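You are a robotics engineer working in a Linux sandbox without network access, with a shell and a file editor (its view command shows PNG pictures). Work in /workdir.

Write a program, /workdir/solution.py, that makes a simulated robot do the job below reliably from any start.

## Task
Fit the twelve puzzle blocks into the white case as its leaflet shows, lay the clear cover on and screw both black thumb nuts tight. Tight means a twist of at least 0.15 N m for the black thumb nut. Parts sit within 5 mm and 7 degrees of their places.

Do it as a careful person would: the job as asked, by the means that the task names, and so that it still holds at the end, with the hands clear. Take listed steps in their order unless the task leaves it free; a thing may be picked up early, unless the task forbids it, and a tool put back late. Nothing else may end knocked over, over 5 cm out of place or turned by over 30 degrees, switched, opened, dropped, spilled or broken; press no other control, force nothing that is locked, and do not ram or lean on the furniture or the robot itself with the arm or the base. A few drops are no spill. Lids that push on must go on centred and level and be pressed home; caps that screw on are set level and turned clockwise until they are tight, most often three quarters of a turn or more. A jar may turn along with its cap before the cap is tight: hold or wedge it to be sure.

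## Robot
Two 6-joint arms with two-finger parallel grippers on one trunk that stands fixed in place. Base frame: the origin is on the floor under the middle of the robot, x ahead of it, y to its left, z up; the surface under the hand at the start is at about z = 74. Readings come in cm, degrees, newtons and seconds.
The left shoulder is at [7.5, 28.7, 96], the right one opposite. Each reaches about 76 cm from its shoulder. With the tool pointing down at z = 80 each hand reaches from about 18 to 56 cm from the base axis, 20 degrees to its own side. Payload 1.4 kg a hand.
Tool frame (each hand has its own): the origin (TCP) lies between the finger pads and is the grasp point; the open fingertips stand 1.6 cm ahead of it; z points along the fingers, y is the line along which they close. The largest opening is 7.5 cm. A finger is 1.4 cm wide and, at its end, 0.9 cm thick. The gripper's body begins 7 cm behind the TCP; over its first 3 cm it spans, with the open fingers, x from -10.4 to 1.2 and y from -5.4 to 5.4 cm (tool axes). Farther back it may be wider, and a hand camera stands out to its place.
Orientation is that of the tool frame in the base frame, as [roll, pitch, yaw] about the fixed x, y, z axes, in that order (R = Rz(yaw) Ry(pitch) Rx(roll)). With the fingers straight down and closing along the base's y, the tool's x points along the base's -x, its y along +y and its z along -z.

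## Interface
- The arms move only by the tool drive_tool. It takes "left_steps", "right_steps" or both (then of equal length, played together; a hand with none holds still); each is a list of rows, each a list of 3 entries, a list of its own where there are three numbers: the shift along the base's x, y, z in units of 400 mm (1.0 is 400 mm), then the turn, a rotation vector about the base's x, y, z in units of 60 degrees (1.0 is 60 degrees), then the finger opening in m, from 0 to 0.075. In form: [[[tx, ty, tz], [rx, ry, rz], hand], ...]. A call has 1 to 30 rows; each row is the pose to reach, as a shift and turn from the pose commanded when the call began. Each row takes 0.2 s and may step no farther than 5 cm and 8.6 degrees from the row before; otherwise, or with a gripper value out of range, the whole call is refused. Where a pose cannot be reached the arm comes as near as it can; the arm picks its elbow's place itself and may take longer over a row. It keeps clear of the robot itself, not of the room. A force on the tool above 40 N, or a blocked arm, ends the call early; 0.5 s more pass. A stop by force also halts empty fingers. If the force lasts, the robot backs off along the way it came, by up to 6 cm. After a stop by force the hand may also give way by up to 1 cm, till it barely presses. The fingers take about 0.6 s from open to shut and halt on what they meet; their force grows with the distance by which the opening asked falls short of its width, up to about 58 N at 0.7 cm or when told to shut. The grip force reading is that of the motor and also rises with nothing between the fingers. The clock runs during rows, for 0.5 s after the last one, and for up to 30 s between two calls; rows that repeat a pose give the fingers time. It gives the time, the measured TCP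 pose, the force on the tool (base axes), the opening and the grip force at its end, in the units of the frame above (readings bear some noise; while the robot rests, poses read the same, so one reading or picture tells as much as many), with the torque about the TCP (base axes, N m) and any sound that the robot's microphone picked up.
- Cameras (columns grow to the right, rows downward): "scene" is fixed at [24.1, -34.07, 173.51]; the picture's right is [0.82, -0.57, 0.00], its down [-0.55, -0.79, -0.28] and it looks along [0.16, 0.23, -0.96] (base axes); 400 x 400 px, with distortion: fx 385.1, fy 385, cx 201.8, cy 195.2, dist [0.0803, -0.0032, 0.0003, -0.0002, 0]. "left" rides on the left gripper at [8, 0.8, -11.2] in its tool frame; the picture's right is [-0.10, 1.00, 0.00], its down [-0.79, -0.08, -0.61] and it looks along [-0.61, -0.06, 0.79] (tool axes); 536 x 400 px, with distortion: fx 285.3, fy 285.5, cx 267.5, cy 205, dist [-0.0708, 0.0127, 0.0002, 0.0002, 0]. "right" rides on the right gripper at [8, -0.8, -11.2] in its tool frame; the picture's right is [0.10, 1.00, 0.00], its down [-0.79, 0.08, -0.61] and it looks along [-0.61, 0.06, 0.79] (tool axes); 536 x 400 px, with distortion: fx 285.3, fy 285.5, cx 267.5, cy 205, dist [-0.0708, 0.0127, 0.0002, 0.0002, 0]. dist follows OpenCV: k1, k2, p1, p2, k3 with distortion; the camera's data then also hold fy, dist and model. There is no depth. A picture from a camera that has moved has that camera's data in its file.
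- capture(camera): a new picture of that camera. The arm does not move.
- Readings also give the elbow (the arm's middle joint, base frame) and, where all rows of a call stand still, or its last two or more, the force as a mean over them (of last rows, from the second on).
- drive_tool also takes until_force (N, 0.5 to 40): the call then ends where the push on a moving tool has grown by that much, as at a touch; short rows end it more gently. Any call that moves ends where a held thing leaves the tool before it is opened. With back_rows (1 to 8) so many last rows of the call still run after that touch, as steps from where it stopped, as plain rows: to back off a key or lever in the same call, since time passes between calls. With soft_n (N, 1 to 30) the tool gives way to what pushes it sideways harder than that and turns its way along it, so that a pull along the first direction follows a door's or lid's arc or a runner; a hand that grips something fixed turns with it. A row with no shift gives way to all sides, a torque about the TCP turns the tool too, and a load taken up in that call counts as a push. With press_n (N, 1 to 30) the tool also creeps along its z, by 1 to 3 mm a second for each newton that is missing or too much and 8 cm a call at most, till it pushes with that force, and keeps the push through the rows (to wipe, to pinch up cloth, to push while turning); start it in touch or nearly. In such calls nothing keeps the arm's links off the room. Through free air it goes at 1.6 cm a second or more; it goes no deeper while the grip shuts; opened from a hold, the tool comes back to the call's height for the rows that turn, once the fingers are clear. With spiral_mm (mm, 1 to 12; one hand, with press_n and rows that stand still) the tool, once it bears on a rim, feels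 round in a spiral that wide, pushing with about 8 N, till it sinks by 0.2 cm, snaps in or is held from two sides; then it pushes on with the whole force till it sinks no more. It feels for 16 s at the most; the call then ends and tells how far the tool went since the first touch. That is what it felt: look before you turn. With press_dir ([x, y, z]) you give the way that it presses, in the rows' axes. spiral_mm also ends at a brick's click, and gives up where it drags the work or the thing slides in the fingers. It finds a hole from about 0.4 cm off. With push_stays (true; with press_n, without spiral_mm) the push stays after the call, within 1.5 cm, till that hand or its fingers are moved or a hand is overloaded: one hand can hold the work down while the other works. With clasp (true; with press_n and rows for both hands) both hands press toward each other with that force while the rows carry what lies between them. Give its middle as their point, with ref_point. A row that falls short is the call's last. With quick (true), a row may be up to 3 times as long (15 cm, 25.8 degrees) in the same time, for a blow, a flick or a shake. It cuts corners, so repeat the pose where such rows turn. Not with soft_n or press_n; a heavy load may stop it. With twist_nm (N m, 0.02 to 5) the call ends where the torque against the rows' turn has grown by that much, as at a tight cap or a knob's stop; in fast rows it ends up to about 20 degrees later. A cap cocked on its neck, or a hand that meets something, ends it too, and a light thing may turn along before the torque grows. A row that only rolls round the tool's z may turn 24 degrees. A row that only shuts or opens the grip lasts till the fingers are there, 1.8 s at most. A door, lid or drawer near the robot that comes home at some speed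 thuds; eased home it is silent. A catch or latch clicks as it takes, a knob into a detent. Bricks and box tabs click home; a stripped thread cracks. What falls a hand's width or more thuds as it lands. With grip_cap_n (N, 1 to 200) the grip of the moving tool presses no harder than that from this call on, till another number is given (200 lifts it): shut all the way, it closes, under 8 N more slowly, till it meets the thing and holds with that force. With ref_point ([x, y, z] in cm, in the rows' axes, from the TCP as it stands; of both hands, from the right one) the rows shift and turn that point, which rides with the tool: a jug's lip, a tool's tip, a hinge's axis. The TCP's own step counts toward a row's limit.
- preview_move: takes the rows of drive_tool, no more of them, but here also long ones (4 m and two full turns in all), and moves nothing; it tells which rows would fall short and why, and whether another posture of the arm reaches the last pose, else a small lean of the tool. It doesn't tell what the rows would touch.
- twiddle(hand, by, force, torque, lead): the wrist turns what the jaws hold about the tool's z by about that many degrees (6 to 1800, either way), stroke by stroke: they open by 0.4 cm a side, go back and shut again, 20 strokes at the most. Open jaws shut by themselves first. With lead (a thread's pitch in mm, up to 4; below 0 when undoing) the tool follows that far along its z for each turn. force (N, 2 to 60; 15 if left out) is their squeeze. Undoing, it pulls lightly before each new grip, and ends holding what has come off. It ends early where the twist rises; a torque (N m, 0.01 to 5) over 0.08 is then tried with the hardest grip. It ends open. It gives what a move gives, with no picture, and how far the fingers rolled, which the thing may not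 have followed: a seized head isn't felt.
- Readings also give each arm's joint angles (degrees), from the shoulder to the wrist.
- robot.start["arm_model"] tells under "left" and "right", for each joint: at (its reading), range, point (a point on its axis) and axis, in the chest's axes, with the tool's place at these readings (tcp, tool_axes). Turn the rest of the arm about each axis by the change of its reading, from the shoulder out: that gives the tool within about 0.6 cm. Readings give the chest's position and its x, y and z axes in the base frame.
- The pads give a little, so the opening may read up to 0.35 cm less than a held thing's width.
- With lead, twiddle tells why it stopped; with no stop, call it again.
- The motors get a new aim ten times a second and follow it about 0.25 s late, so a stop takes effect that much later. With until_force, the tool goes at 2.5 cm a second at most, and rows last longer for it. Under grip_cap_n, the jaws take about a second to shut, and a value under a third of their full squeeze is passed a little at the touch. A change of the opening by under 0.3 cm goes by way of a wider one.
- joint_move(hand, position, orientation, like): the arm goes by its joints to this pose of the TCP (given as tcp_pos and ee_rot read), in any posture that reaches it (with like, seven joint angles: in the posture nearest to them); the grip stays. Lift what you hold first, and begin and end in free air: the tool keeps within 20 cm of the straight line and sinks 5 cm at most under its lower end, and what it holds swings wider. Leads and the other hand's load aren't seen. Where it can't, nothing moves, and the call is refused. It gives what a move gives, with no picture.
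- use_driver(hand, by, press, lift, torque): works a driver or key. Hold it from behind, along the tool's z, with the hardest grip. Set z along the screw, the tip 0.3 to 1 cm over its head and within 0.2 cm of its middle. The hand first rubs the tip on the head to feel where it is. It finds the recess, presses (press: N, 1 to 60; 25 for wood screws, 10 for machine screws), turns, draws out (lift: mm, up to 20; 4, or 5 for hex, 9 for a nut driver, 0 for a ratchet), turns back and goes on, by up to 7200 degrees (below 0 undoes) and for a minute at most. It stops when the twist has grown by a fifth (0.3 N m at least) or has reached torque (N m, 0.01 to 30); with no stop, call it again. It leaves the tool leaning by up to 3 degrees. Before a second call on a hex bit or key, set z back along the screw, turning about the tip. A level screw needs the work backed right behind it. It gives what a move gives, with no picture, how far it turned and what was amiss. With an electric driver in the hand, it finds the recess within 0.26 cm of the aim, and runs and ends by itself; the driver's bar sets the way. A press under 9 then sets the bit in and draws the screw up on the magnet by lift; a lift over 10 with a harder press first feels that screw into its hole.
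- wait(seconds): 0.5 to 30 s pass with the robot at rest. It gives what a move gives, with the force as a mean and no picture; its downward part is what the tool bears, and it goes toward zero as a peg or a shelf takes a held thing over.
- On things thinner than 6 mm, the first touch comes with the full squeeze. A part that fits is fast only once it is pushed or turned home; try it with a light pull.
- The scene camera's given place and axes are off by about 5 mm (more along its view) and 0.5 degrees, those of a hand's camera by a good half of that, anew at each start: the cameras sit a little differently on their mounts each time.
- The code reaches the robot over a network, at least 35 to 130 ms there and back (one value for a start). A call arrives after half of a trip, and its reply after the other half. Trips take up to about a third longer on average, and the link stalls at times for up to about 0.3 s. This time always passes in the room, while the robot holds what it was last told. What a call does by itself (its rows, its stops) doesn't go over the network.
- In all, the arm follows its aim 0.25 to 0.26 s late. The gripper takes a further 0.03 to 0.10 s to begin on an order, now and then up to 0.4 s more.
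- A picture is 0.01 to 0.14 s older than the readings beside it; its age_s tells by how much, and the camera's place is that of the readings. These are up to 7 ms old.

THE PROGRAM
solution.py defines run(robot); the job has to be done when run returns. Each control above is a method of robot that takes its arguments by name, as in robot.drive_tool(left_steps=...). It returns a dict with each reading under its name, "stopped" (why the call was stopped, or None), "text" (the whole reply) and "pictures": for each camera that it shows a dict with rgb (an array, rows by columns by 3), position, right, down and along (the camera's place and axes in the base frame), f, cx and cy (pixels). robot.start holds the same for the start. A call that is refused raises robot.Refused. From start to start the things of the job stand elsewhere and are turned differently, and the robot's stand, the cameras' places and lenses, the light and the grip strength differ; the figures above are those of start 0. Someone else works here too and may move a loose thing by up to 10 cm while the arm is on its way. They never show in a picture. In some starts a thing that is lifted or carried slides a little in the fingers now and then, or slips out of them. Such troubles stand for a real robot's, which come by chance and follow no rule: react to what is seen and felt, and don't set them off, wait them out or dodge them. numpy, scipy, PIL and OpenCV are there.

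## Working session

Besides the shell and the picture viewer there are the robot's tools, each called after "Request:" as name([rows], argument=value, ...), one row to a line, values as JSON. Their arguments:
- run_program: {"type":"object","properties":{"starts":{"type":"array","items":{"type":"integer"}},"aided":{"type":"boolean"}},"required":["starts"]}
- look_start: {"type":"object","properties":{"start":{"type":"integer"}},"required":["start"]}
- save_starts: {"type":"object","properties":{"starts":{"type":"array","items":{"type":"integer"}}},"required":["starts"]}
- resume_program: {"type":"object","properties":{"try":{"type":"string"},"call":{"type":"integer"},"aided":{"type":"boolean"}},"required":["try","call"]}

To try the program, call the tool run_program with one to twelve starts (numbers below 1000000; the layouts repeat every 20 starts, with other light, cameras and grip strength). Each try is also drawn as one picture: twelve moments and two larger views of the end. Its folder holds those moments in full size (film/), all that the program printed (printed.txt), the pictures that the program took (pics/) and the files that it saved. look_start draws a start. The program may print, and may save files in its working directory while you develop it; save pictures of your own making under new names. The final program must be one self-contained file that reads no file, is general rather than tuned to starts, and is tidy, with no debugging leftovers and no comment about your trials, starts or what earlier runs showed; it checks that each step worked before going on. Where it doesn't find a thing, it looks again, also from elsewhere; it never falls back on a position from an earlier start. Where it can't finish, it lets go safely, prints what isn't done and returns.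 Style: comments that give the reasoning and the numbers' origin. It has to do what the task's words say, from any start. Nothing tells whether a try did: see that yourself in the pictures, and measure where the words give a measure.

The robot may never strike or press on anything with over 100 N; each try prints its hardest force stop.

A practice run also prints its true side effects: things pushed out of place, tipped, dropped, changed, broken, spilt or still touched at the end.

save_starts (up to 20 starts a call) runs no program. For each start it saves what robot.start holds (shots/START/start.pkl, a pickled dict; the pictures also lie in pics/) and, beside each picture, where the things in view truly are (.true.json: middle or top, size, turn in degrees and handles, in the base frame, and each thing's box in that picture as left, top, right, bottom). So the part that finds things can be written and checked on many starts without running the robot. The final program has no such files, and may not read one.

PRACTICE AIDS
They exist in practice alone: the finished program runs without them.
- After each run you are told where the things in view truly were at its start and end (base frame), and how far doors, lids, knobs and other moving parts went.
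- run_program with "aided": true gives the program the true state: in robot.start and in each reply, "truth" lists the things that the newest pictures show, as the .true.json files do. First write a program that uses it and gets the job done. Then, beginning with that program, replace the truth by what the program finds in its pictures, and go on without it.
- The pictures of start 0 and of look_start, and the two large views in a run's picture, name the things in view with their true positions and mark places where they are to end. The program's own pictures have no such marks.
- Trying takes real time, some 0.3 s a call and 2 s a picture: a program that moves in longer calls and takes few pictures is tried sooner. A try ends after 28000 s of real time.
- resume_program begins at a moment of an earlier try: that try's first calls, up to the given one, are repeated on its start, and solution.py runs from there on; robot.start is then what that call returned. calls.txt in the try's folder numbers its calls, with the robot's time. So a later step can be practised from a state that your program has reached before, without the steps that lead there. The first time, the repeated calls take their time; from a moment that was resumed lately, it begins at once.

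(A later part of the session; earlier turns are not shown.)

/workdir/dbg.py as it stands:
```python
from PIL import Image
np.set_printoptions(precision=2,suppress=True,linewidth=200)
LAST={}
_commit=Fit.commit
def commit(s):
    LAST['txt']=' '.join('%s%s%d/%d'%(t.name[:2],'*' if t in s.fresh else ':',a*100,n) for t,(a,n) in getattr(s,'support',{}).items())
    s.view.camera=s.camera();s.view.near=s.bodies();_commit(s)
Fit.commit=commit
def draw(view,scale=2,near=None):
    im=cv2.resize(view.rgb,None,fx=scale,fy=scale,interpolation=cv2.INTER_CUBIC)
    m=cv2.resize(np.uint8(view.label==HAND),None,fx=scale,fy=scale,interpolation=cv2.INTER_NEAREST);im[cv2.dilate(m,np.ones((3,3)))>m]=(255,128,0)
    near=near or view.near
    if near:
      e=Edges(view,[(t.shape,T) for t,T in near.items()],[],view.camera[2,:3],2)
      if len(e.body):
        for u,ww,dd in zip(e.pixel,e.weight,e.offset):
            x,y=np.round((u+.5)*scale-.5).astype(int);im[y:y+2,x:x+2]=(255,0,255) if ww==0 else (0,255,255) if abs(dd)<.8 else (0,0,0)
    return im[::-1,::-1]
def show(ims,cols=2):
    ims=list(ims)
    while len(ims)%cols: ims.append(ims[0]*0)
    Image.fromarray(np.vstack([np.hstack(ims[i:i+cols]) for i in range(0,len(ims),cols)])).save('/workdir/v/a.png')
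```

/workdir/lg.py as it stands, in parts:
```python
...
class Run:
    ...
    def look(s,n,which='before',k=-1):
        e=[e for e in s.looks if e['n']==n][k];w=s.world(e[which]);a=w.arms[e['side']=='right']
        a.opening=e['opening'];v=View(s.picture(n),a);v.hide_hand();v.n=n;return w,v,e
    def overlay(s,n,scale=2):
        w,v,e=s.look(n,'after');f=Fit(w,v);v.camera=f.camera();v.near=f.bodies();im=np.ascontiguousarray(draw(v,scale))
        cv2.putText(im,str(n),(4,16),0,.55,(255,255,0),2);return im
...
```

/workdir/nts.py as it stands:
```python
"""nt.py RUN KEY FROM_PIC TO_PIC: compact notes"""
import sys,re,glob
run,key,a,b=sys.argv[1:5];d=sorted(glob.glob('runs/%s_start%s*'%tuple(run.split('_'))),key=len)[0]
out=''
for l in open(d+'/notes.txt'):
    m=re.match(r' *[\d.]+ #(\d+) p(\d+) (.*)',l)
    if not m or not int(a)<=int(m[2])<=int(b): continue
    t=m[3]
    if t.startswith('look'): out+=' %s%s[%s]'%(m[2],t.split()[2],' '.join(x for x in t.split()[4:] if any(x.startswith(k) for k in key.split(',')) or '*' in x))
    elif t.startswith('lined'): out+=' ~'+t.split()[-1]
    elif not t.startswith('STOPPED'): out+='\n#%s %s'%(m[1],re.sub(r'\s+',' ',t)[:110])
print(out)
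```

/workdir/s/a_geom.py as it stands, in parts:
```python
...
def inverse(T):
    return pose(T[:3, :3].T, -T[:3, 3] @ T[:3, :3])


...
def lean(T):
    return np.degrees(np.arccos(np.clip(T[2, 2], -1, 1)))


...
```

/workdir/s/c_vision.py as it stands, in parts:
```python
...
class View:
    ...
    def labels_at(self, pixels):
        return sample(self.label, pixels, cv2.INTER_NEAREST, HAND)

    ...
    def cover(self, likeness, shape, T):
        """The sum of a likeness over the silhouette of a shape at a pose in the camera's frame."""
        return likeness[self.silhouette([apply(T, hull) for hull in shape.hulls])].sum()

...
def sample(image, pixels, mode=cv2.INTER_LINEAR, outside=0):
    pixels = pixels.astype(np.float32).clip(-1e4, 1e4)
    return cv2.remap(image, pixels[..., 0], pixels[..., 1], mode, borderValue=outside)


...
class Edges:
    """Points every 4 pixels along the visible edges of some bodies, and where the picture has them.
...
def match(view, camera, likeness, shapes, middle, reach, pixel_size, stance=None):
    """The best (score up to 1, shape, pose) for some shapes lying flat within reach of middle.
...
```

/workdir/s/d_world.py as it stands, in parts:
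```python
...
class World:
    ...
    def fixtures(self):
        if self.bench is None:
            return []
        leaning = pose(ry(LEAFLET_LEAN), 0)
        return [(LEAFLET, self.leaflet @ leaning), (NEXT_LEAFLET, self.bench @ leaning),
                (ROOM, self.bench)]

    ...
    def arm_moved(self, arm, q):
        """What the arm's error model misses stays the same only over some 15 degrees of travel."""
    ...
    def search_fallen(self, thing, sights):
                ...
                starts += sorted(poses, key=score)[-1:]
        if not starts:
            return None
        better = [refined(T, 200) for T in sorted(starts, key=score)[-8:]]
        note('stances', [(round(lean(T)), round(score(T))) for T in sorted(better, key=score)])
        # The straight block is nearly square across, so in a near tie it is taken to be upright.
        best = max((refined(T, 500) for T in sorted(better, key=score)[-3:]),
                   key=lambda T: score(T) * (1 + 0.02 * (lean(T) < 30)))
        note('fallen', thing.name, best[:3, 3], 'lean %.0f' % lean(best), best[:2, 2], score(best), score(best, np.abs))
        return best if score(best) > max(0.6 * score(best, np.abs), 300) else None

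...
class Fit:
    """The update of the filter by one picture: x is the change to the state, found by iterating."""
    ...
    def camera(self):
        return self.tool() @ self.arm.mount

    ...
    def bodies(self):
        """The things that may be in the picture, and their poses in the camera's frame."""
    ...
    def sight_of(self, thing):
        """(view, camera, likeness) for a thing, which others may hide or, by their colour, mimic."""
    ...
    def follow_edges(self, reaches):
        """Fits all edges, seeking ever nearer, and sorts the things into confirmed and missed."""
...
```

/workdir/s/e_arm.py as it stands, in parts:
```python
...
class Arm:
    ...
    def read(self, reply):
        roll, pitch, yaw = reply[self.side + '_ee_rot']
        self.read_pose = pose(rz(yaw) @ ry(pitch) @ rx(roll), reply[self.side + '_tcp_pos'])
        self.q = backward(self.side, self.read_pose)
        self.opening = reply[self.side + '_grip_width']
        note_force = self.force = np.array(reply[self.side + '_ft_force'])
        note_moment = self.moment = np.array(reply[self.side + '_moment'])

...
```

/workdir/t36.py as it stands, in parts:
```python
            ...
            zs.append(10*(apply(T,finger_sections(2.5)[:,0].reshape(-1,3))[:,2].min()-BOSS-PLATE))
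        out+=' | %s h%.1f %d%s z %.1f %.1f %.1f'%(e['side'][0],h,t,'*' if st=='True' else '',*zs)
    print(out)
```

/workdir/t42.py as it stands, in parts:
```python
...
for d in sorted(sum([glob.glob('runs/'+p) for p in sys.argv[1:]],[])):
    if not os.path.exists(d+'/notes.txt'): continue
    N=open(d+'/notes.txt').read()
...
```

```bash
cd /workdir; export OMP_NUM_THREADS=1; python3 nts.py 032_126 I,ca,T,U 100 135; python3 nts.py 032_106 Z,U 78 92;  python3 nts.py 032_106 U 120 135
```

```text
 100l[T:88/59] ~0.54
#247 down [ 1.15 -0.03 0.41]
#248 gripped 4.57 101l[T:98/50] 102l[I:100/26 T:98/50 ca:99/242] 103l[I:100/32 T:100/50 ca:99/259] ~1.54 104l[I:100/18 T:100/50 ca:99/258] ~1.66 105l[I:100/37 T:100/62 ca:99/256] ~1.04 106l[T:95/41 ca:100/235]
#260 in hand T lowest 3.5 [ 0.04 -0.44 2.8 0.04 -0.06 0.03] F [0. 0.7 1.6] 107l[I:88/26 T:100/36 ca:99/244]
#263 PLACED T True [ 2.5 0.54 0.14 -0.49 0.43 2.78]
#263 POKE left [-1.63 -4. 1.64] [-1.1 -0. -0. ] 108l[I:97/48 T:97/48 ca:93/187] 109l[I:72/91 T:100/61 ca:94/190] ~1.18 110l[I*100/25 T:98/62 ca:92/190] ~0.70
#271 short 3.35
#272 short 1.93
#273 short 1.42 111l[T:98/53 ca:79/222] 112r[I:100/27 T:100/57 ca:89/179] 113r[I:100/30 T:97/44 ca:100/173] 114r[I:100/25 T:100/39 ca:99/172]
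#284 stances [(26, 4976), (26, 4976), (3, 4988), (3, 4988), (89, 4988), (89, 4988), (91, 4993), (91, 4993)]
#284 fallen I [29.86 -2.9 76.03] lean 91 [-0. -1.] 4993.0 5345.0
#284 RIGHT I 91 None
#284 TROUBLE the I is out of reach 115r[I:100/25 T:100/25 ca:100/171] 116r[I:96/25 T:100/15 ca:97/147] 117r[I:96/29 T:100/35 ca:100/156] 118r[I:44/34 T:100/26 ca:96/304]
#291 stances [(25, 4844), (25, 4844), (88, 4847), (88, 4847), (94, 4851), (94, 4851), (10, 4885), (10, 4885)]
#291 fallen I [29.85 -3.76 75.25] lean 10 [0.18 0. ] 4885.0 5197.0
#291 MOVE I left w 1.5 yaw 270 tilt 12 [28.65 4.79] 119l[I:100/24 T:100/24 ca:97/276] 120l[I:100/26 T:100/20 ca:97/280] ~1.46 121l[I:100/49 T:100/20 ca:97/275] ~0.74
#299 down [ 0.72 -0.92 0.64]
#300 gripped 0.00
#300 TROUBLE the I was not gripped 122l[T:100/25 ca:96/303] 123r[I:100/26 T:100/22 ca:99/136] 124r[I:100/29 T:90/33 ca:98/168] 125r[I:100/24 T:100/30 ca:97/187]
#309 stances [(91, 4792), (91, 4792), (25, 4804), (25, 4804), (90, 4816), (90, 4816), (0, 4817), (0, 4817)]
#309 fallen I [29.93 -3.6 74.57] lean 0 [0.01 0. ] 4817.0 5139.0
#309 MOVE U right w 4.7 yaw 180 tilt 0 None 126r[U:98/63]
#312 TROUBLE the right arm fell short
#313 TROUBLE the right arm fell short 127r[U:100/60]
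#315 MOVE U right w 4.7 yaw 180 tilt 12 None 128r[U:100/63] 129r[U:100/70] ~0.51
#320 down [-0.7 0.45 -0.8 ]
#321 gripped 4.59 130r[U:100/50] 131r[I:100/12 T:100/28 U:94/36 ca:99/289] 132r[I:100/12 T:96/28 U:100/43 ca:97/300] ~1.85 133r[I:100/12 T:96/28 U:100/42 ca:97/298] ~1.13 134r[I:100/12 T:96/28 U:100/42 ca:95/296] ~0.24 135r[T:96/26 U:98/50 ca:94/286]
#334 in hand U lowest 7.1 [ 2.04 0.23 8.85 0.4 -3.45 -0.25] F [-0.3 -0.1 1.9]
 78r[] ~0.42 79r[]
#196 in hand L lowest 9.4 [ 0.51 0.59 9.68 0.17 -0.1 0.1 ] F [-0.8 0. 4.1] 80r[]
#199 PLACED L True [-0.27 -1.58 0.49 1.07 -0.49 1.79]
#199 POKE right [0.8 0.12 1.64] [-0. 1.01 -0. ] 81r[] 82r[] ~1.19 83r[] ~0.39
#207 short 1.83
#208 short 1.45
#209 short 1.34 84r[]
#213 MOVE Z right w 3.1 yaw 90 tilt 0 None
#214 TROUBLE the right arm fell short 85r[Z:100/25]
#215 MOVE Z right w 4.7 yaw 0 tilt -12 None 86r[Z:100/50] 87r[Z:100/60] ~1.23
#220 down [-0.17 0.63 -1.31]
#221 gripped 4.59 88r[Z:100/44] 89r[Z:100/44] 90r[Z:100/44] ~1.38 91r[Z:100/44] ~0.40 92r[Z:100/40]
#231 in hand Z lowest 10.9 [ 1.35 -1.36 11.82 0.06 -0.55 -0.26] F [-1. -0.2 0.6]
 120l[]
#306 in hand T lowest 3.4 [-0.17 -0.47 4.22 0.12 -0.17 -0.21] F [-0.4 -0.5 0.5] 121l[]
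#309 PLACED T True [ 2.45 0.42 0.34 -0.15 0.15 3.41]
#309 POKE left [-1.61 -4. 1.64] [-1.12 -0. -0. ] 122l[] 123l[] ~1.55 124l[] ~2.26 125l[] ~0.48
#319 short 6.85
#320 short -0.15 126l[]
#323 MOVE U right w 4.7 yaw 180 tilt 0 None
#325 TROUBLE the right arm was stopped (stopped in row 17 (right hand): the arm was blocked (arm near the robot's b 127r[U:100/54]
#326 MOVE U right w 4.7 yaw 180 tilt 12 None 128r[U:100/53] 129r[U:100/61] ~1.07
#331 down [ 0.58 -0.72 -0.85]
#332 gripped 4.61 130r[U:100/41] 131r[U:93/32] 132r[U:100/36] ~1.66 133r[U:97/36] ~0.30 134r[U:100/41]
#343 in hand U lowest 7.4 [ 0.86 0.61 8.14 -0.02 0.1 0.12] F [-0.4 0.3 2.1] 135r[U:91/35]
#346 PLACED U True [ 0.28 -0.01 0.33 -0.31 -0.61 -1.13]
#346 MOVE N right w 3.1 yaw 180 tilt 0 None
```

```bash
cd /workdir; export OMP_NUM_THREADS=1; cat > t43.py <<'EOF'
exec(open('lg.py').read())
def note(*a): pass
r=Run(sys.argv[1]);show([r.overlay(int(n),1) for n in sys.argv[2:]],3)
EOF
python3 t43.py 032_126 108 110 111 112 113 114 115 116 117 119 121 122
```

```text
(no output)
```

View /workdir/v/a.png

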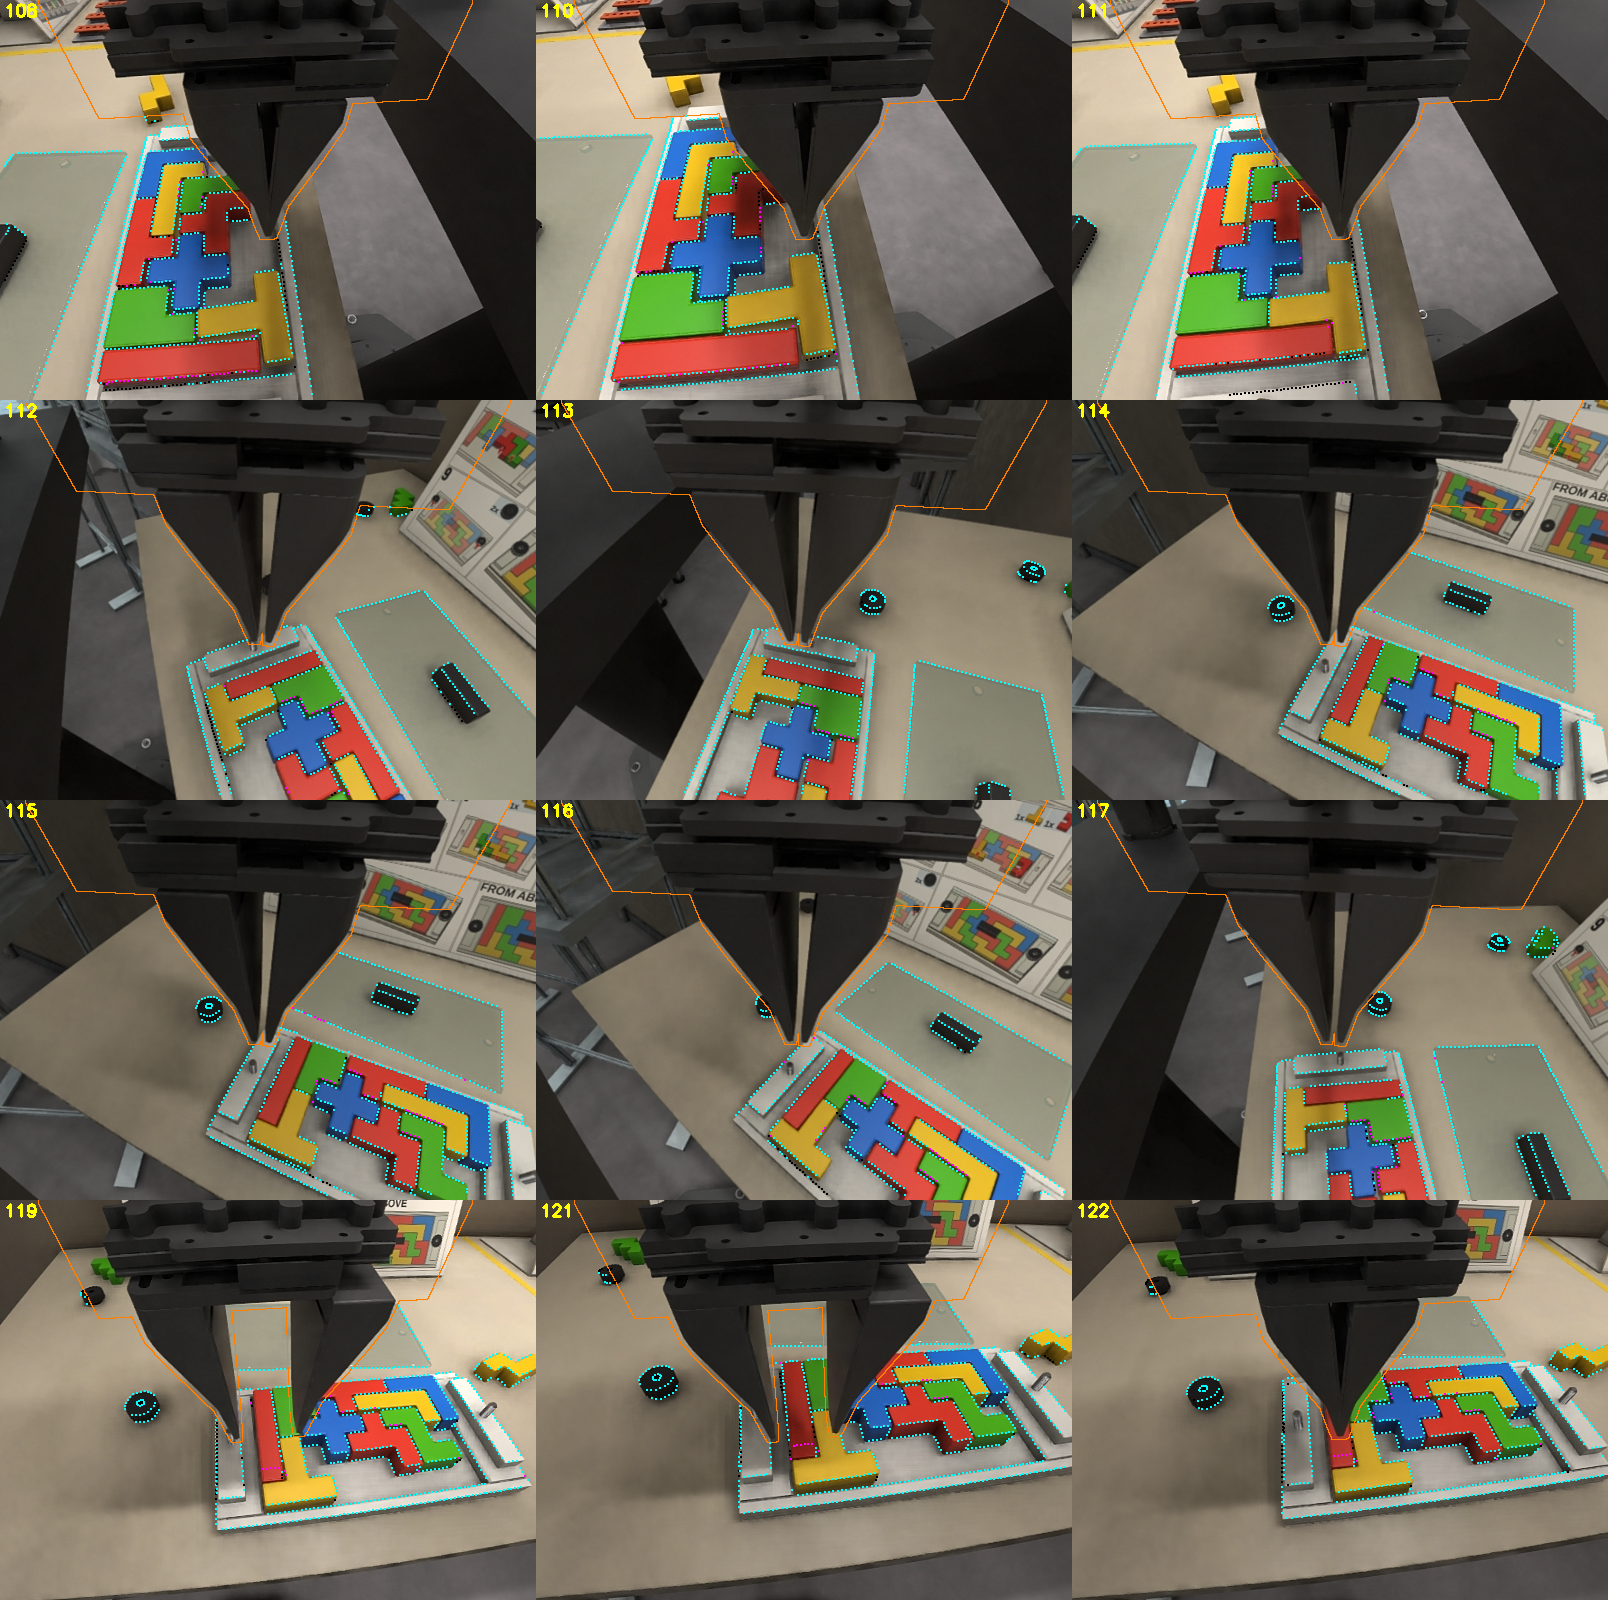

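```bash
cd /workdir; export OMP_NUM_THREADS=1; cat dbg.py | head -30; cat > t44.py <<'EOF'
exec(open('lg.py').read())
def note(*a): pass
def stats(run,n,name):
    r=Run(run);w,v,e=r.look(n,'before');w.arm_moved(v.arm,v.q)
    f=Fit(w,v);f.follow_edges((8,5,3,2))
    near=f.bodies();cam=f.camera()
    E=Edges(v,[(t.shape,T) for t,T in near.items()],[(s,inverse(cam)@T) for s,T in w.fixtures()[:2]],cam[2,:3],2)
    t=[t for t in near if t.name.startswith(name)][0];i=list(near).index(t)
    own=(E.body==i)&E.telling
    ins=sample(np.float32(v.rgb),E.pixel[:,None]+2.5*E.normal[:,None])[:,0];out=sample(np.float32(v.rgb),E.pixel[:,None]-2.5*E.normal[:,None])[:,0]
    print(run,n,name,f.support.get(t),t.flat)
    for k in np.nonzero(own)[0][::5]: print('  ',E.pixel[k].round(),ins[k].round(),out[k].round(),v.labels_at(E.pixel[k][None,None]+2.5*E.normal[k])[0,0],E.behind[k],'%.1f %.1f'%(E.weight[k],E.offset[k]))
    v.camera=cam;v.near=near;im=draw(v,4);c=(E.pixel[own].mean(0)*4).astype(int)
    return np.pad(im,((300,300),(500,500),(0,0)))[c[1]+100:c[1]+500,c[0]+100:c[0]+900] if 0 else im[-560:, :1100]
show([stats('032_126',109,'I'),stats('032_126',110,'I')],1)
EOF
python3 t44.py
```

```text
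from PIL import Image
np.set_printoptions(precision=2,suppress=True,linewidth=200)
LAST={}
_commit=Fit.commit
def commit(s):
    LAST['txt']=' '.join('%s%s%d/%d'%(t.name[:2],'*' if t in s.fresh else ':',a*100,n) for t,(a,n) in getattr(s,'support',{}).items())
    s.view.camera=s.camera();s.view.near=s.bodies();_commit(s)
Fit.commit=commit
def draw(view,scale=2,near=None):
    im=cv2.resize(view.rgb,None,fx=scale,fy=scale,interpolation=cv2.INTER_CUBIC)
    m=cv2.resize(np.uint8(view.label==HAND),None,fx=scale,fy=scale,interpolation=cv2.INTER_NEAREST);im[cv2.dilate(m,np.ones((3,3)))>m]=(255,128,0)
    near=near or view.near
    if near:
      e=Edges(view,[(t.shape,T) for t,T in near.items()],[],view.camera[2,:3],2)
      if len(e.body):
        for u,ww,dd in zip(e.pixel,e.weight,e.offset):
            x,y=np.round((u+.5)*scale-.5).astype(int);im[y:y+2,x:x+2]=(255,0,255) if ww==0 else (0,255,255) if abs(dd)<.8 else (0,0,0)
    return im[::-1,::-1]
def show(ims,cols=2):
    ims=list(ims)
    while len(ims)%cols: ims.append(ims[0]*0)
    Image.fromarray(np.vstack([np.hstack(ims[i:i+cols]) for i in range(0,len(ims),cols)])).save('/workdir/v/a.png')
032_126 109 I (np.float64(0.7252747252747253), np.int64(91)) True
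   [272.  38.] [155.  48.  38.] [74. 63. 54.] 0 4 1.0 -0.3
   [273.  58.] [144.  37.  29.] [79. 60. 39.] 0 4 1.0 0.0
   [287.  68.] [158.  40.  27.] [94. 75. 44.] 0 1 1.0 0.3
   [306.  66.] [160.  40.  28.] [99. 79. 45.] 0 1 1.0 0.2
   [326.  64.] [168.  39.  25.] [93. 75. 41.] 0 1 1.0 0.3
   [346.  63.] [177.  47.  34.] [42. 58. 26.] 0 2 1.0 0.3
   [365.  61.] [198.  52.  39.] [35. 70. 12.] 0 2 1.0 0.3
   [385.  59.] [201.  55.  38.] [36. 76.  7.] 0 2 1.0 0.2
   [405.  58.] [203.  52.  36.] [32. 66. 12.] 0 2 1.0 -0.0
   [424.  56.] [205.  52.  36.] [42. 83. 11.] 0 2 1.0 0.2
   [444.  55.] [207.  58.  42.] [ 53. 106.  20.] 0 2 1.0 0.3
   [455.  40.] [210.  61.  48.] [197. 187. 177.] 0 4 1.0 -0.0
   [460.  21.] [211.  62.  48.] [204. 193. 183.] 0 4 1.0 -0.0
   [438.  14.] [97. 53. 46.] [68. 57. 52.] 7 4 0.0 -2.2
   [418.  15.] [101.  53.  47.] [58. 48. 43.] 0 4 0.0 -2.2
032_126 110 I (np.float64(0.5858585858585859), np.int64(99)) True
   [280.  71.] [185.  57.  45.] [108.  87.  52.] 0 1 1.0 0.1
   [299.  69.] [184.  50.  37.] [109.  85.  49.] 0 1 1.0 -0.1
   [319.  67.] [182.  47.  32.] [106.  85.  48.] 0 1 1.0 0.2
   [339.  65.] [194.  54.  40.] [97. 79. 45.] 0 1 1.0 0.2
   [358.  63.] [210.  53.  38.] [25. 57.  0.] 0 2 1.0 0.1
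   [378.  62.] [227.  66.  52.] [38. 74. 14.] 0 2 1.0 -0.1
   [397.  60.] [219.  55.  38.] [46. 86. 11.] 0 2 1.0 0.1
   [417.  59.] [229.  64.  46.] [37. 79. 13.] 0 2 1.0 0.2
   [436.  57.] [225.  56.  37.] [ 58. 109.  20.] 0 2 1.0 0.2
   [454.  49.] [230.  69.  54.] [217. 206. 195.] 0 4 1.0 -0.0
   [458.  31.] [235.  73.  58.] [219. 208. 197.] 0 4 1.0 -0.0
   [453.  18.] [184.  55.  43.] [147. 138. 131.] 0 4 1.0 1.5
   [426.  17.] [106.  53.  47.] [70. 60. 55.] 0 4 0.0 -2.2
   [407.  18.] [103.  55.  49.] [81. 69. 64.] 0 4 0.0 -2.2
   [387.  20.] [102.  56.  50.] [70. 56. 52.] 7 4 0.0 -2.2
   [367.  21.] [99. 56. 50.] [72. 58. 54.] 7 4 0.0 -2.2
   [347.  23.] [91. 48. 42.] [72. 59. 55.] 0 4 0.0 -2.2
   [328.  25.] [95. 53. 47.] [80. 67. 64.] 7 4 0.0 -2.2
   [308.  27.] [98. 55. 50.] [82. 70. 65.] 7 4 0.0 -2.2
   [288.  29.] [90. 47. 42.] [82. 72. 67.] 7 4 0.0 -2.2
```

View /workdir/v/a.png

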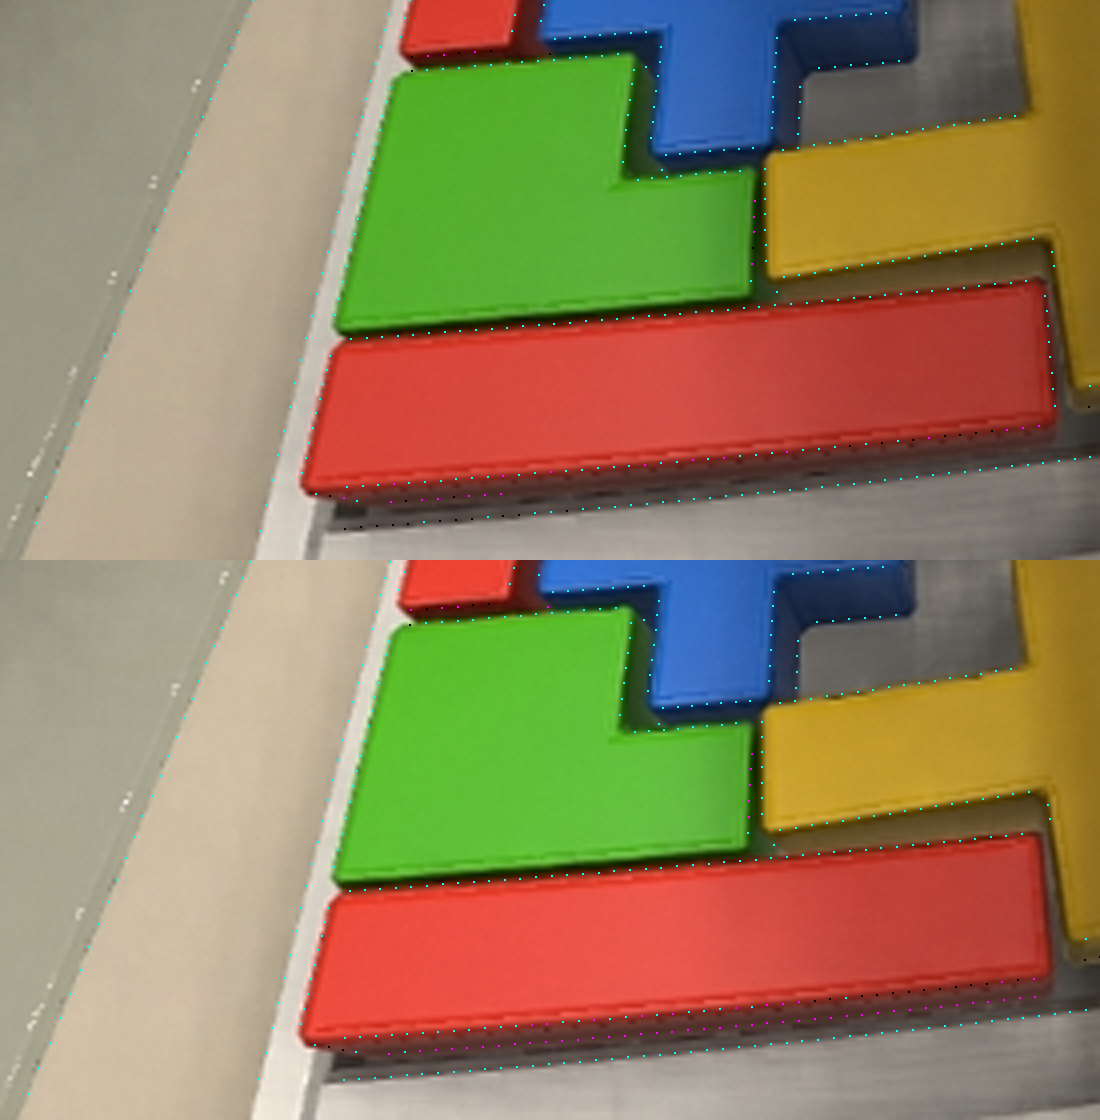

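```bash
cd /workdir; export OMP_NUM_THREADS=1; cat > t45.py <<'EOF'
exec(open('lg.py').read())
import re
def note(*a): pass
for d in sorted(sum([glob.glob('runs/'+p) for p in sys.argv[1:]],[])):
    if not os.path.exists(d+'/notes.txt'): continue
    L=open(d+'/notes.txt').read().split('\n');r=None
    for i,l in enumerate(L):
        m=re.match(r' *[\d.]+ #(\d+) p(\d+) fallen (\w+(?: nut)?) (.*)',l)
        if not m: continue
        r=r or Run(d[5:].replace('start',''));n=int(m[2]);name=m[3];sights=[]
        try:
          for k in n-2,n-1,n:
            w,v,e=r.look(k,'after');sights.append(Fit(w,v).sight_of(w.things[name]))
        except Exception as x: print(d,n,'skip',x);continue
        t=w.things[name]
        sc=sum(v.cover(li,t.shape,inverse(c)@t.local) for v,c,li in sights)
        sup=[ [x for x in ll.split() if x.startswith(name[:2]+':') or x.startswith(name[:2]+'*')] for ll in L[:i] if ' look ' in ll][-3:]
        best=float(m[4].split()[-2])
        print(d[5:],n,name,'sure',t.sure,'edge',t.local[:3,3],'lean %.0f'%lean(t.local),'ratio %.3f'%(sc/best),'| found',m[4].split('lean')[0],m[4].split('lean')[1].split()[0],sum(sup,[]))
EOF
python3 t45.py '027*' '030*' '032*' '026*' 2>&1 | cut -c1-190
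```

```text
026_start1 22 Y sure False edge [ 51.39 -22.45  74.  ] lean 0 ratio -0.436 | found [ 53.52 -21.88  75.64]  88 ['Y:4/43', 'Y:2/41', 'Y:12/31']
026_start1 31 Y sure True edge [ 48.05 -24.37  74.  ] lean 1 ratio 0.995 | found [ 48.08 -24.37  74.02]  1 ['Y:100/30', 'Y:100/45', 'Y:96/33']
026_start1 46 L sure True edge [36.17 22.13 74.01] lean 0 ratio 0.993 | found [36.18 22.15 74.04]  1 ['L:100/48', 'L:100/51', 'L:100/50']
026_start1 81 I sure True edge [41.32  8.6  75.63] lean 5 ratio 0.500 | found [41.84  8.92 74.91]  90 ['I:12/25', 'I:100/30', 'I*89/58']
026_start1 90 I sure False edge [42.06  7.11 74.41] lean 6 ratio 0.875 | found [42.61  8.15 74.91]  89 ['I:89/29', 'I:86/29', 'I:54/50']
026_start1 99 I sure False edge [42.14  7.97 74.28] lean 3 ratio 0.873 | found [42.28  6.99 74.91]  89 ['I:89/29', 'I:83/36', 'I:54/50']
026_start1 107 I sure False edge [47.09 11.13 74.49] lean 4 ratio 0.830 | found [47.56 12.16 74.92]  91 ['I:85/27', 'I:82/29', 'I:53/49']
026_start1 116 I sure False edge [48.63  8.35 73.99] lean 2 ratio 0.812 | found [48.81  9.47 74.89]  94 ['I:86/52', 'I*87/24', 'I:57/54']
026_start6 22 Y sure True edge [ 46.74 -26.12  74.02] lean 0 ratio 0.977 | found [ 46.82 -26.06  74.06]  2 ['Y:97/44', 'Y:100/46', 'Y:100/48']
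026_start6 30 Y sure True edge [ 44.51 -28.3   73.99] lean 0 ratio 0.986 | found [ 44.54 -28.3   74.05]  1 ['Y:100/48', 'Y:100/30', 'Y:100/45']
026_start6 37 L sure True edge [ 28.35 -27.39  74.  ] lean 0 ratio 0.992 | found [ 28.38 -27.38  74.05]  1 ['L:100/51', 'L:100/47', 'L:100/50']
026_start6 50 N sure True edge [ 41.07 -40.22  73.97] lean 0 ratio 0.992 | found [ 41.09 -40.25  74.06]  2 ['N:93/46', 'N:97/46', 'N:90/32']
026_start6 63 P sure True edge [43.69 14.53 74.  ] lean 1 ratio 0.994 | found [43.68 14.49 74.06]  2 ['P:100/29', 'P:100/41', 'P:96/33']
026_start6 72 P sure True edge [26.46 12.41 73.99] lean 1 ratio 0.995 | found [26.49 12.4  74.  ]  0 ['P*97/37', 'P:97/36', 'P:100/37']
026_start6 79 I sure False edge [38.01 11.02 74.17] lean 5 ratio 0.740 | found [36.79 11.2  74.8 ]  92 ['I:57/54', 'I:84/26', 'I:53/49']
026_start7 35 L sure True edge [45.74 22.81 74.  ] lean 0 ratio 0.981 | found [45.77 22.88 74.02]  1 ['L:100/32', 'L:100/47', 'L:100/46']
026_start7 56 N sure True edge [ 51.21 -31.82  74.02] lean 0 ratio 0.989 | found [ 51.22 -31.83  74.04]  2 ['N:100/31', 'N:100/45', 'N:97/39']
026_start7 73 P sure True edge [ 42.13 -26.12  74.02] lean 0 ratio 0.994 | found [ 42.14 -26.11  74.02]  0 ['P:96/27', 'P:100/28', 'P:100/37']
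026_start7 82 I sure False edge [ 39.29 -21.85  74.  ] lean 0 ratio -0.761 | found [ 42.59 -21.11  74.9 ]  94 ['I:50/26', 'I:62/54', 'I:44/29']
026_start7 91 I sure False edge [ 37.66 -18.44  74.67] lean 2 ratio 0.745 | found [ 37.86 -17.19  74.93]  92 ['I:81/27', 'I:83/30', 'I:52/50']
026_start7 100 I sure False edge [ 39.8  -20.27  74.3 ] lean 3 ratio 0.830 | found [ 40.73 -20.72  74.81]  90 ['I:76/26', 'I:86/38', 'I:49/55']
026_start7 109 I sure True edge [ 36.82 -17.16  74.34] lean 3 ratio 0.864 | found [ 36.8  -16.15  74.79]  86 ['I:82/29', 'I:51/52', 'I:82/28']
026_start7 117 I sure True edge [ 36.   -22.89  74.19] lean 2 ratio 0.917 | found [ 36.16 -21.89  74.91]  88 ['I:100/30', 'I:48/45', 'I*77/36']
027_start45 118 U sure True edge [ 65.29 -34.37  73.89] lean 0 ratio 1.009 | found [ 65.17 -34.36  74.02]  1 ['U:100/43', 'U:100/42', 'U:100/40']
027_start48 96 L sure True edge [39.15  6.35 74.54] lean 0 ratio 0.981 | found [39.16  6.33 74.64]  2 ['L:100/41', 'L:100/47', 'L:100/25']
027_start53 99 L sure True edge [ 58.61 -15.39  73.99] lean 0 ratio 0.994 | found [ 58.63 -15.34  74.  ]  0 ['L*97/37', 'L:100/29', 'L:97/43']
027_start75 23 I sure True edge [65.41 31.48 74.06] lean 1 ratio 0.990 | found [66.49 31.18 75.13]  100 ['I:90/55', 'I:100/47', 'I:96/56']
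027_start75 32 I sure True edge [60.96 28.66 74.01] lean 1 ratio 0.989 | found [61.   28.7  74.04]  2 ['I:100/42', 'I:100/40', 'I:97/47']
027_start75 60 P sure True edge [44.17 10.14 74.53] lean 2 ratio 0.978 | found [44.17 10.19 74.61]  1 ['P:100/25', 'P:100/23', 'P:100/23']
027_start75 119 Z sure True edge [50.68 35.91 74.01] lean 1 ratio 1.001 | found [50.66 35.92 74.06]  2 ['Z:100/36', 'Z:100/42', 'Z:100/36']
027_start75 242 cover sure True edge [53.84 20.83 74.02] lean 0 ratio 0.979 | found [53.82 20.87 74.02]  0 ['co:100/188', 'co:100/212', 'co:100/144']
030_start82 97 F sure True edge [32.19 -0.8  76.35] lean 1 ratio 0.987 | found [32.3  -0.79 76.36]  2 ['F:97/34', 'F:100/40', 'F:97/39']
030_start83 172 N sure True edge [ 44.2  -11.36  74.  ] lean 0 ratio 0.994 | found [ 44.16 -11.35  74.06]  2 ['N:97/43', 'N:100/31', 'N:100/48']
030_start85 115 U sure True edge [ 70.38 -33.65  73.77] lean 1 ratio 1.005 | found [ 70.09 -33.67  74.  ]  0 ['U*100/28', 'U:100/42', 'U:100/43']
030_start85 122 U sure True edge [ 65.47 -34.68  73.86] lean 1 ratio 1.010 | found [ 65.31 -34.67  74.02]  0 ['U:95/43', 'U:100/38', 'U:100/42']
030_start86 155 W sure True edge [57.42 21.3  73.92] lean 0 ratio 1.003 | found [57.36 21.28 74.02]  1 ['W:97/40', 'W:100/28', 'W:89/46']
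030_start90 198 first nut sure True edge [34.11 21.3  74.  ] lean 0 ratio 0.966 | found [34.08 21.36 74.01]  0 ['fi:100/17', 'fi:100/17', 'fi:100/17']
030_start91 22 I sure True edge [64.38 29.14 73.99] lean 1 ratio 0.999 | found [64.4  29.14 74.03]  2 ['I:100/51', 'I:100/40', 'I:100/50']
030_start95 23 I sure True edge [65.42 31.35 74.05] lean 1 ratio 0.999 | found [65.4  31.32 74.09]  2 ['I:100/48', 'I:100/47', 'I:100/56']
030_start95 30 I sure True edge [62.48 31.29 73.99] lean 0 ratio 0.989 | found [61.64 31.65 74.78]  84 ['I:100/34', 'I:100/35', 'I:100/33']
030_start95 38 I sure True edge [55.4  25.38 73.97] lean 1 ratio 1.001 | found [55.4  25.37 74.01]  0 ['I:100/52', 'I:100/50', 'I:100/24']
030_start98 140 cover sure True edge [45.13 -0.74 74.04] lean 0 ratio 0.981 | found [45.09 -0.74 74.01]  0 ['co*100/133', 'co:100/119', 'co:100/161']
032_start105 53 V sure True edge [ 38.79 -17.9   74.51] lean 1 ratio 0.980 | found [ 38.83 -17.93  74.56]  1 ['V:100/36', 'V:100/25', 'V:100/42']
032_start105 90 L sure True edge [ 44.3  -24.61  74.  ] lean 0 ratio 0.989 | found [ 44.32 -24.61  74.03]  2 ['L:100/48', 'L:97/43', 'L:100/47']
032_start105 140 U sure True edge [ 65.35 -34.21  73.93] lean 0 ratio 1.008 | found [ 65.23 -34.2   74.01]  0 ['U:100/44', 'U:100/42', 'U:100/40']
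032_start106 151 W sure True edge [57.62 21.42 74.  ] lean 0 ratio 0.997 | found [57.66 21.38 74.03]  1 ['W:100/41', 'W:95/40', 'W:100/46']
032_start107 75 X sure True edge [37.4  -0.1  74.53] lean 0 ratio 0.975 | found [37.49 -0.05 74.61]  2 ['X:100/29', 'X:100/29', 'X:100/32']
032_start111 23 I sure True edge [66.54 28.94 73.99] lean 1 ratio 0.996 | found [66.52 28.97 74.02]  1 ['I:100/49', 'I:100/40', 'I:100/50']
032_start113 55 V sure True edge [39.23 35.89 74.  ] lean 0 ratio 0.992 | found [39.22 35.88 74.02]  1 ['V:100/51', 'V:100/41', 'V:95/46']
032_start113 180 cover sure True edge [46.13  8.58 76.31] lean 11 ratio 0.964 | found [46.01  8.59 76.42]  12 ['co:81/87', 'co:100/76', 'co:100/150']
032_start126 114 I sure True edge [29.86 -3.98 74.56] lean 5 ratio 0.984 | found [29.86 -2.9  76.03]  91 ['I:100/27', 'I:100/30', 'I:100/25']
032_start126 118 I sure True edge [29.86 -2.96 75.78] lean 92 ratio 0.943 | found [29.85 -3.76 75.25]  10 ['I:96/25', 'I:96/29', 'I:44/34']
032_start126 125 I sure True edge [29.91 -3.88 74.63] lean 4 ratio 0.982 | found [29.93 -3.6  74.57]  0 ['I:100/26', 'I:100/29', 'I:100/24']
032_start126 153 W sure True edge [57.64 21.71 73.99] lean 0 ratio 1.004 | found [57.61 21.72 74.04]  1 ['W:100/39', 'W:100/28', 'W:100/45']
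032_start135 24 I sure True edge [65.34 31.41 74.13] lean 1 ratio 0.984 | found [65.48 31.45 74.06]  1 ['I:100/50', 'I:100/47', 'I:94/56']
032_start135 31 I sure True edge [62.6  31.34 73.97] lean 1 ratio 0.999 | found [62.57 31.39 74.01]  0 ['I:100/34', 'I:100/36', 'I:100/33']
032_start135 37 I sure True edge [60.48 26.72 74.01] lean 0 ratio 0.996 | found [60.51 26.73 74.01]  0 ['I:100/50', 'I:100/42', 'I:97/48']
032_start135 64 P sure True edge [43.84  9.86 74.53] lean 1 ratio 0.977 | found [43.92  9.93 74.55]  0 ['P:100/27', 'P:100/29', 'P:100/21']
032_start135 145 T sure True edge [58.39 33.95 73.96] lean 1 ratio 1.002 | found [58.36 33.97 74.01]  0 ['T:95/40', 'T:100/44', 'T:100/41']
```

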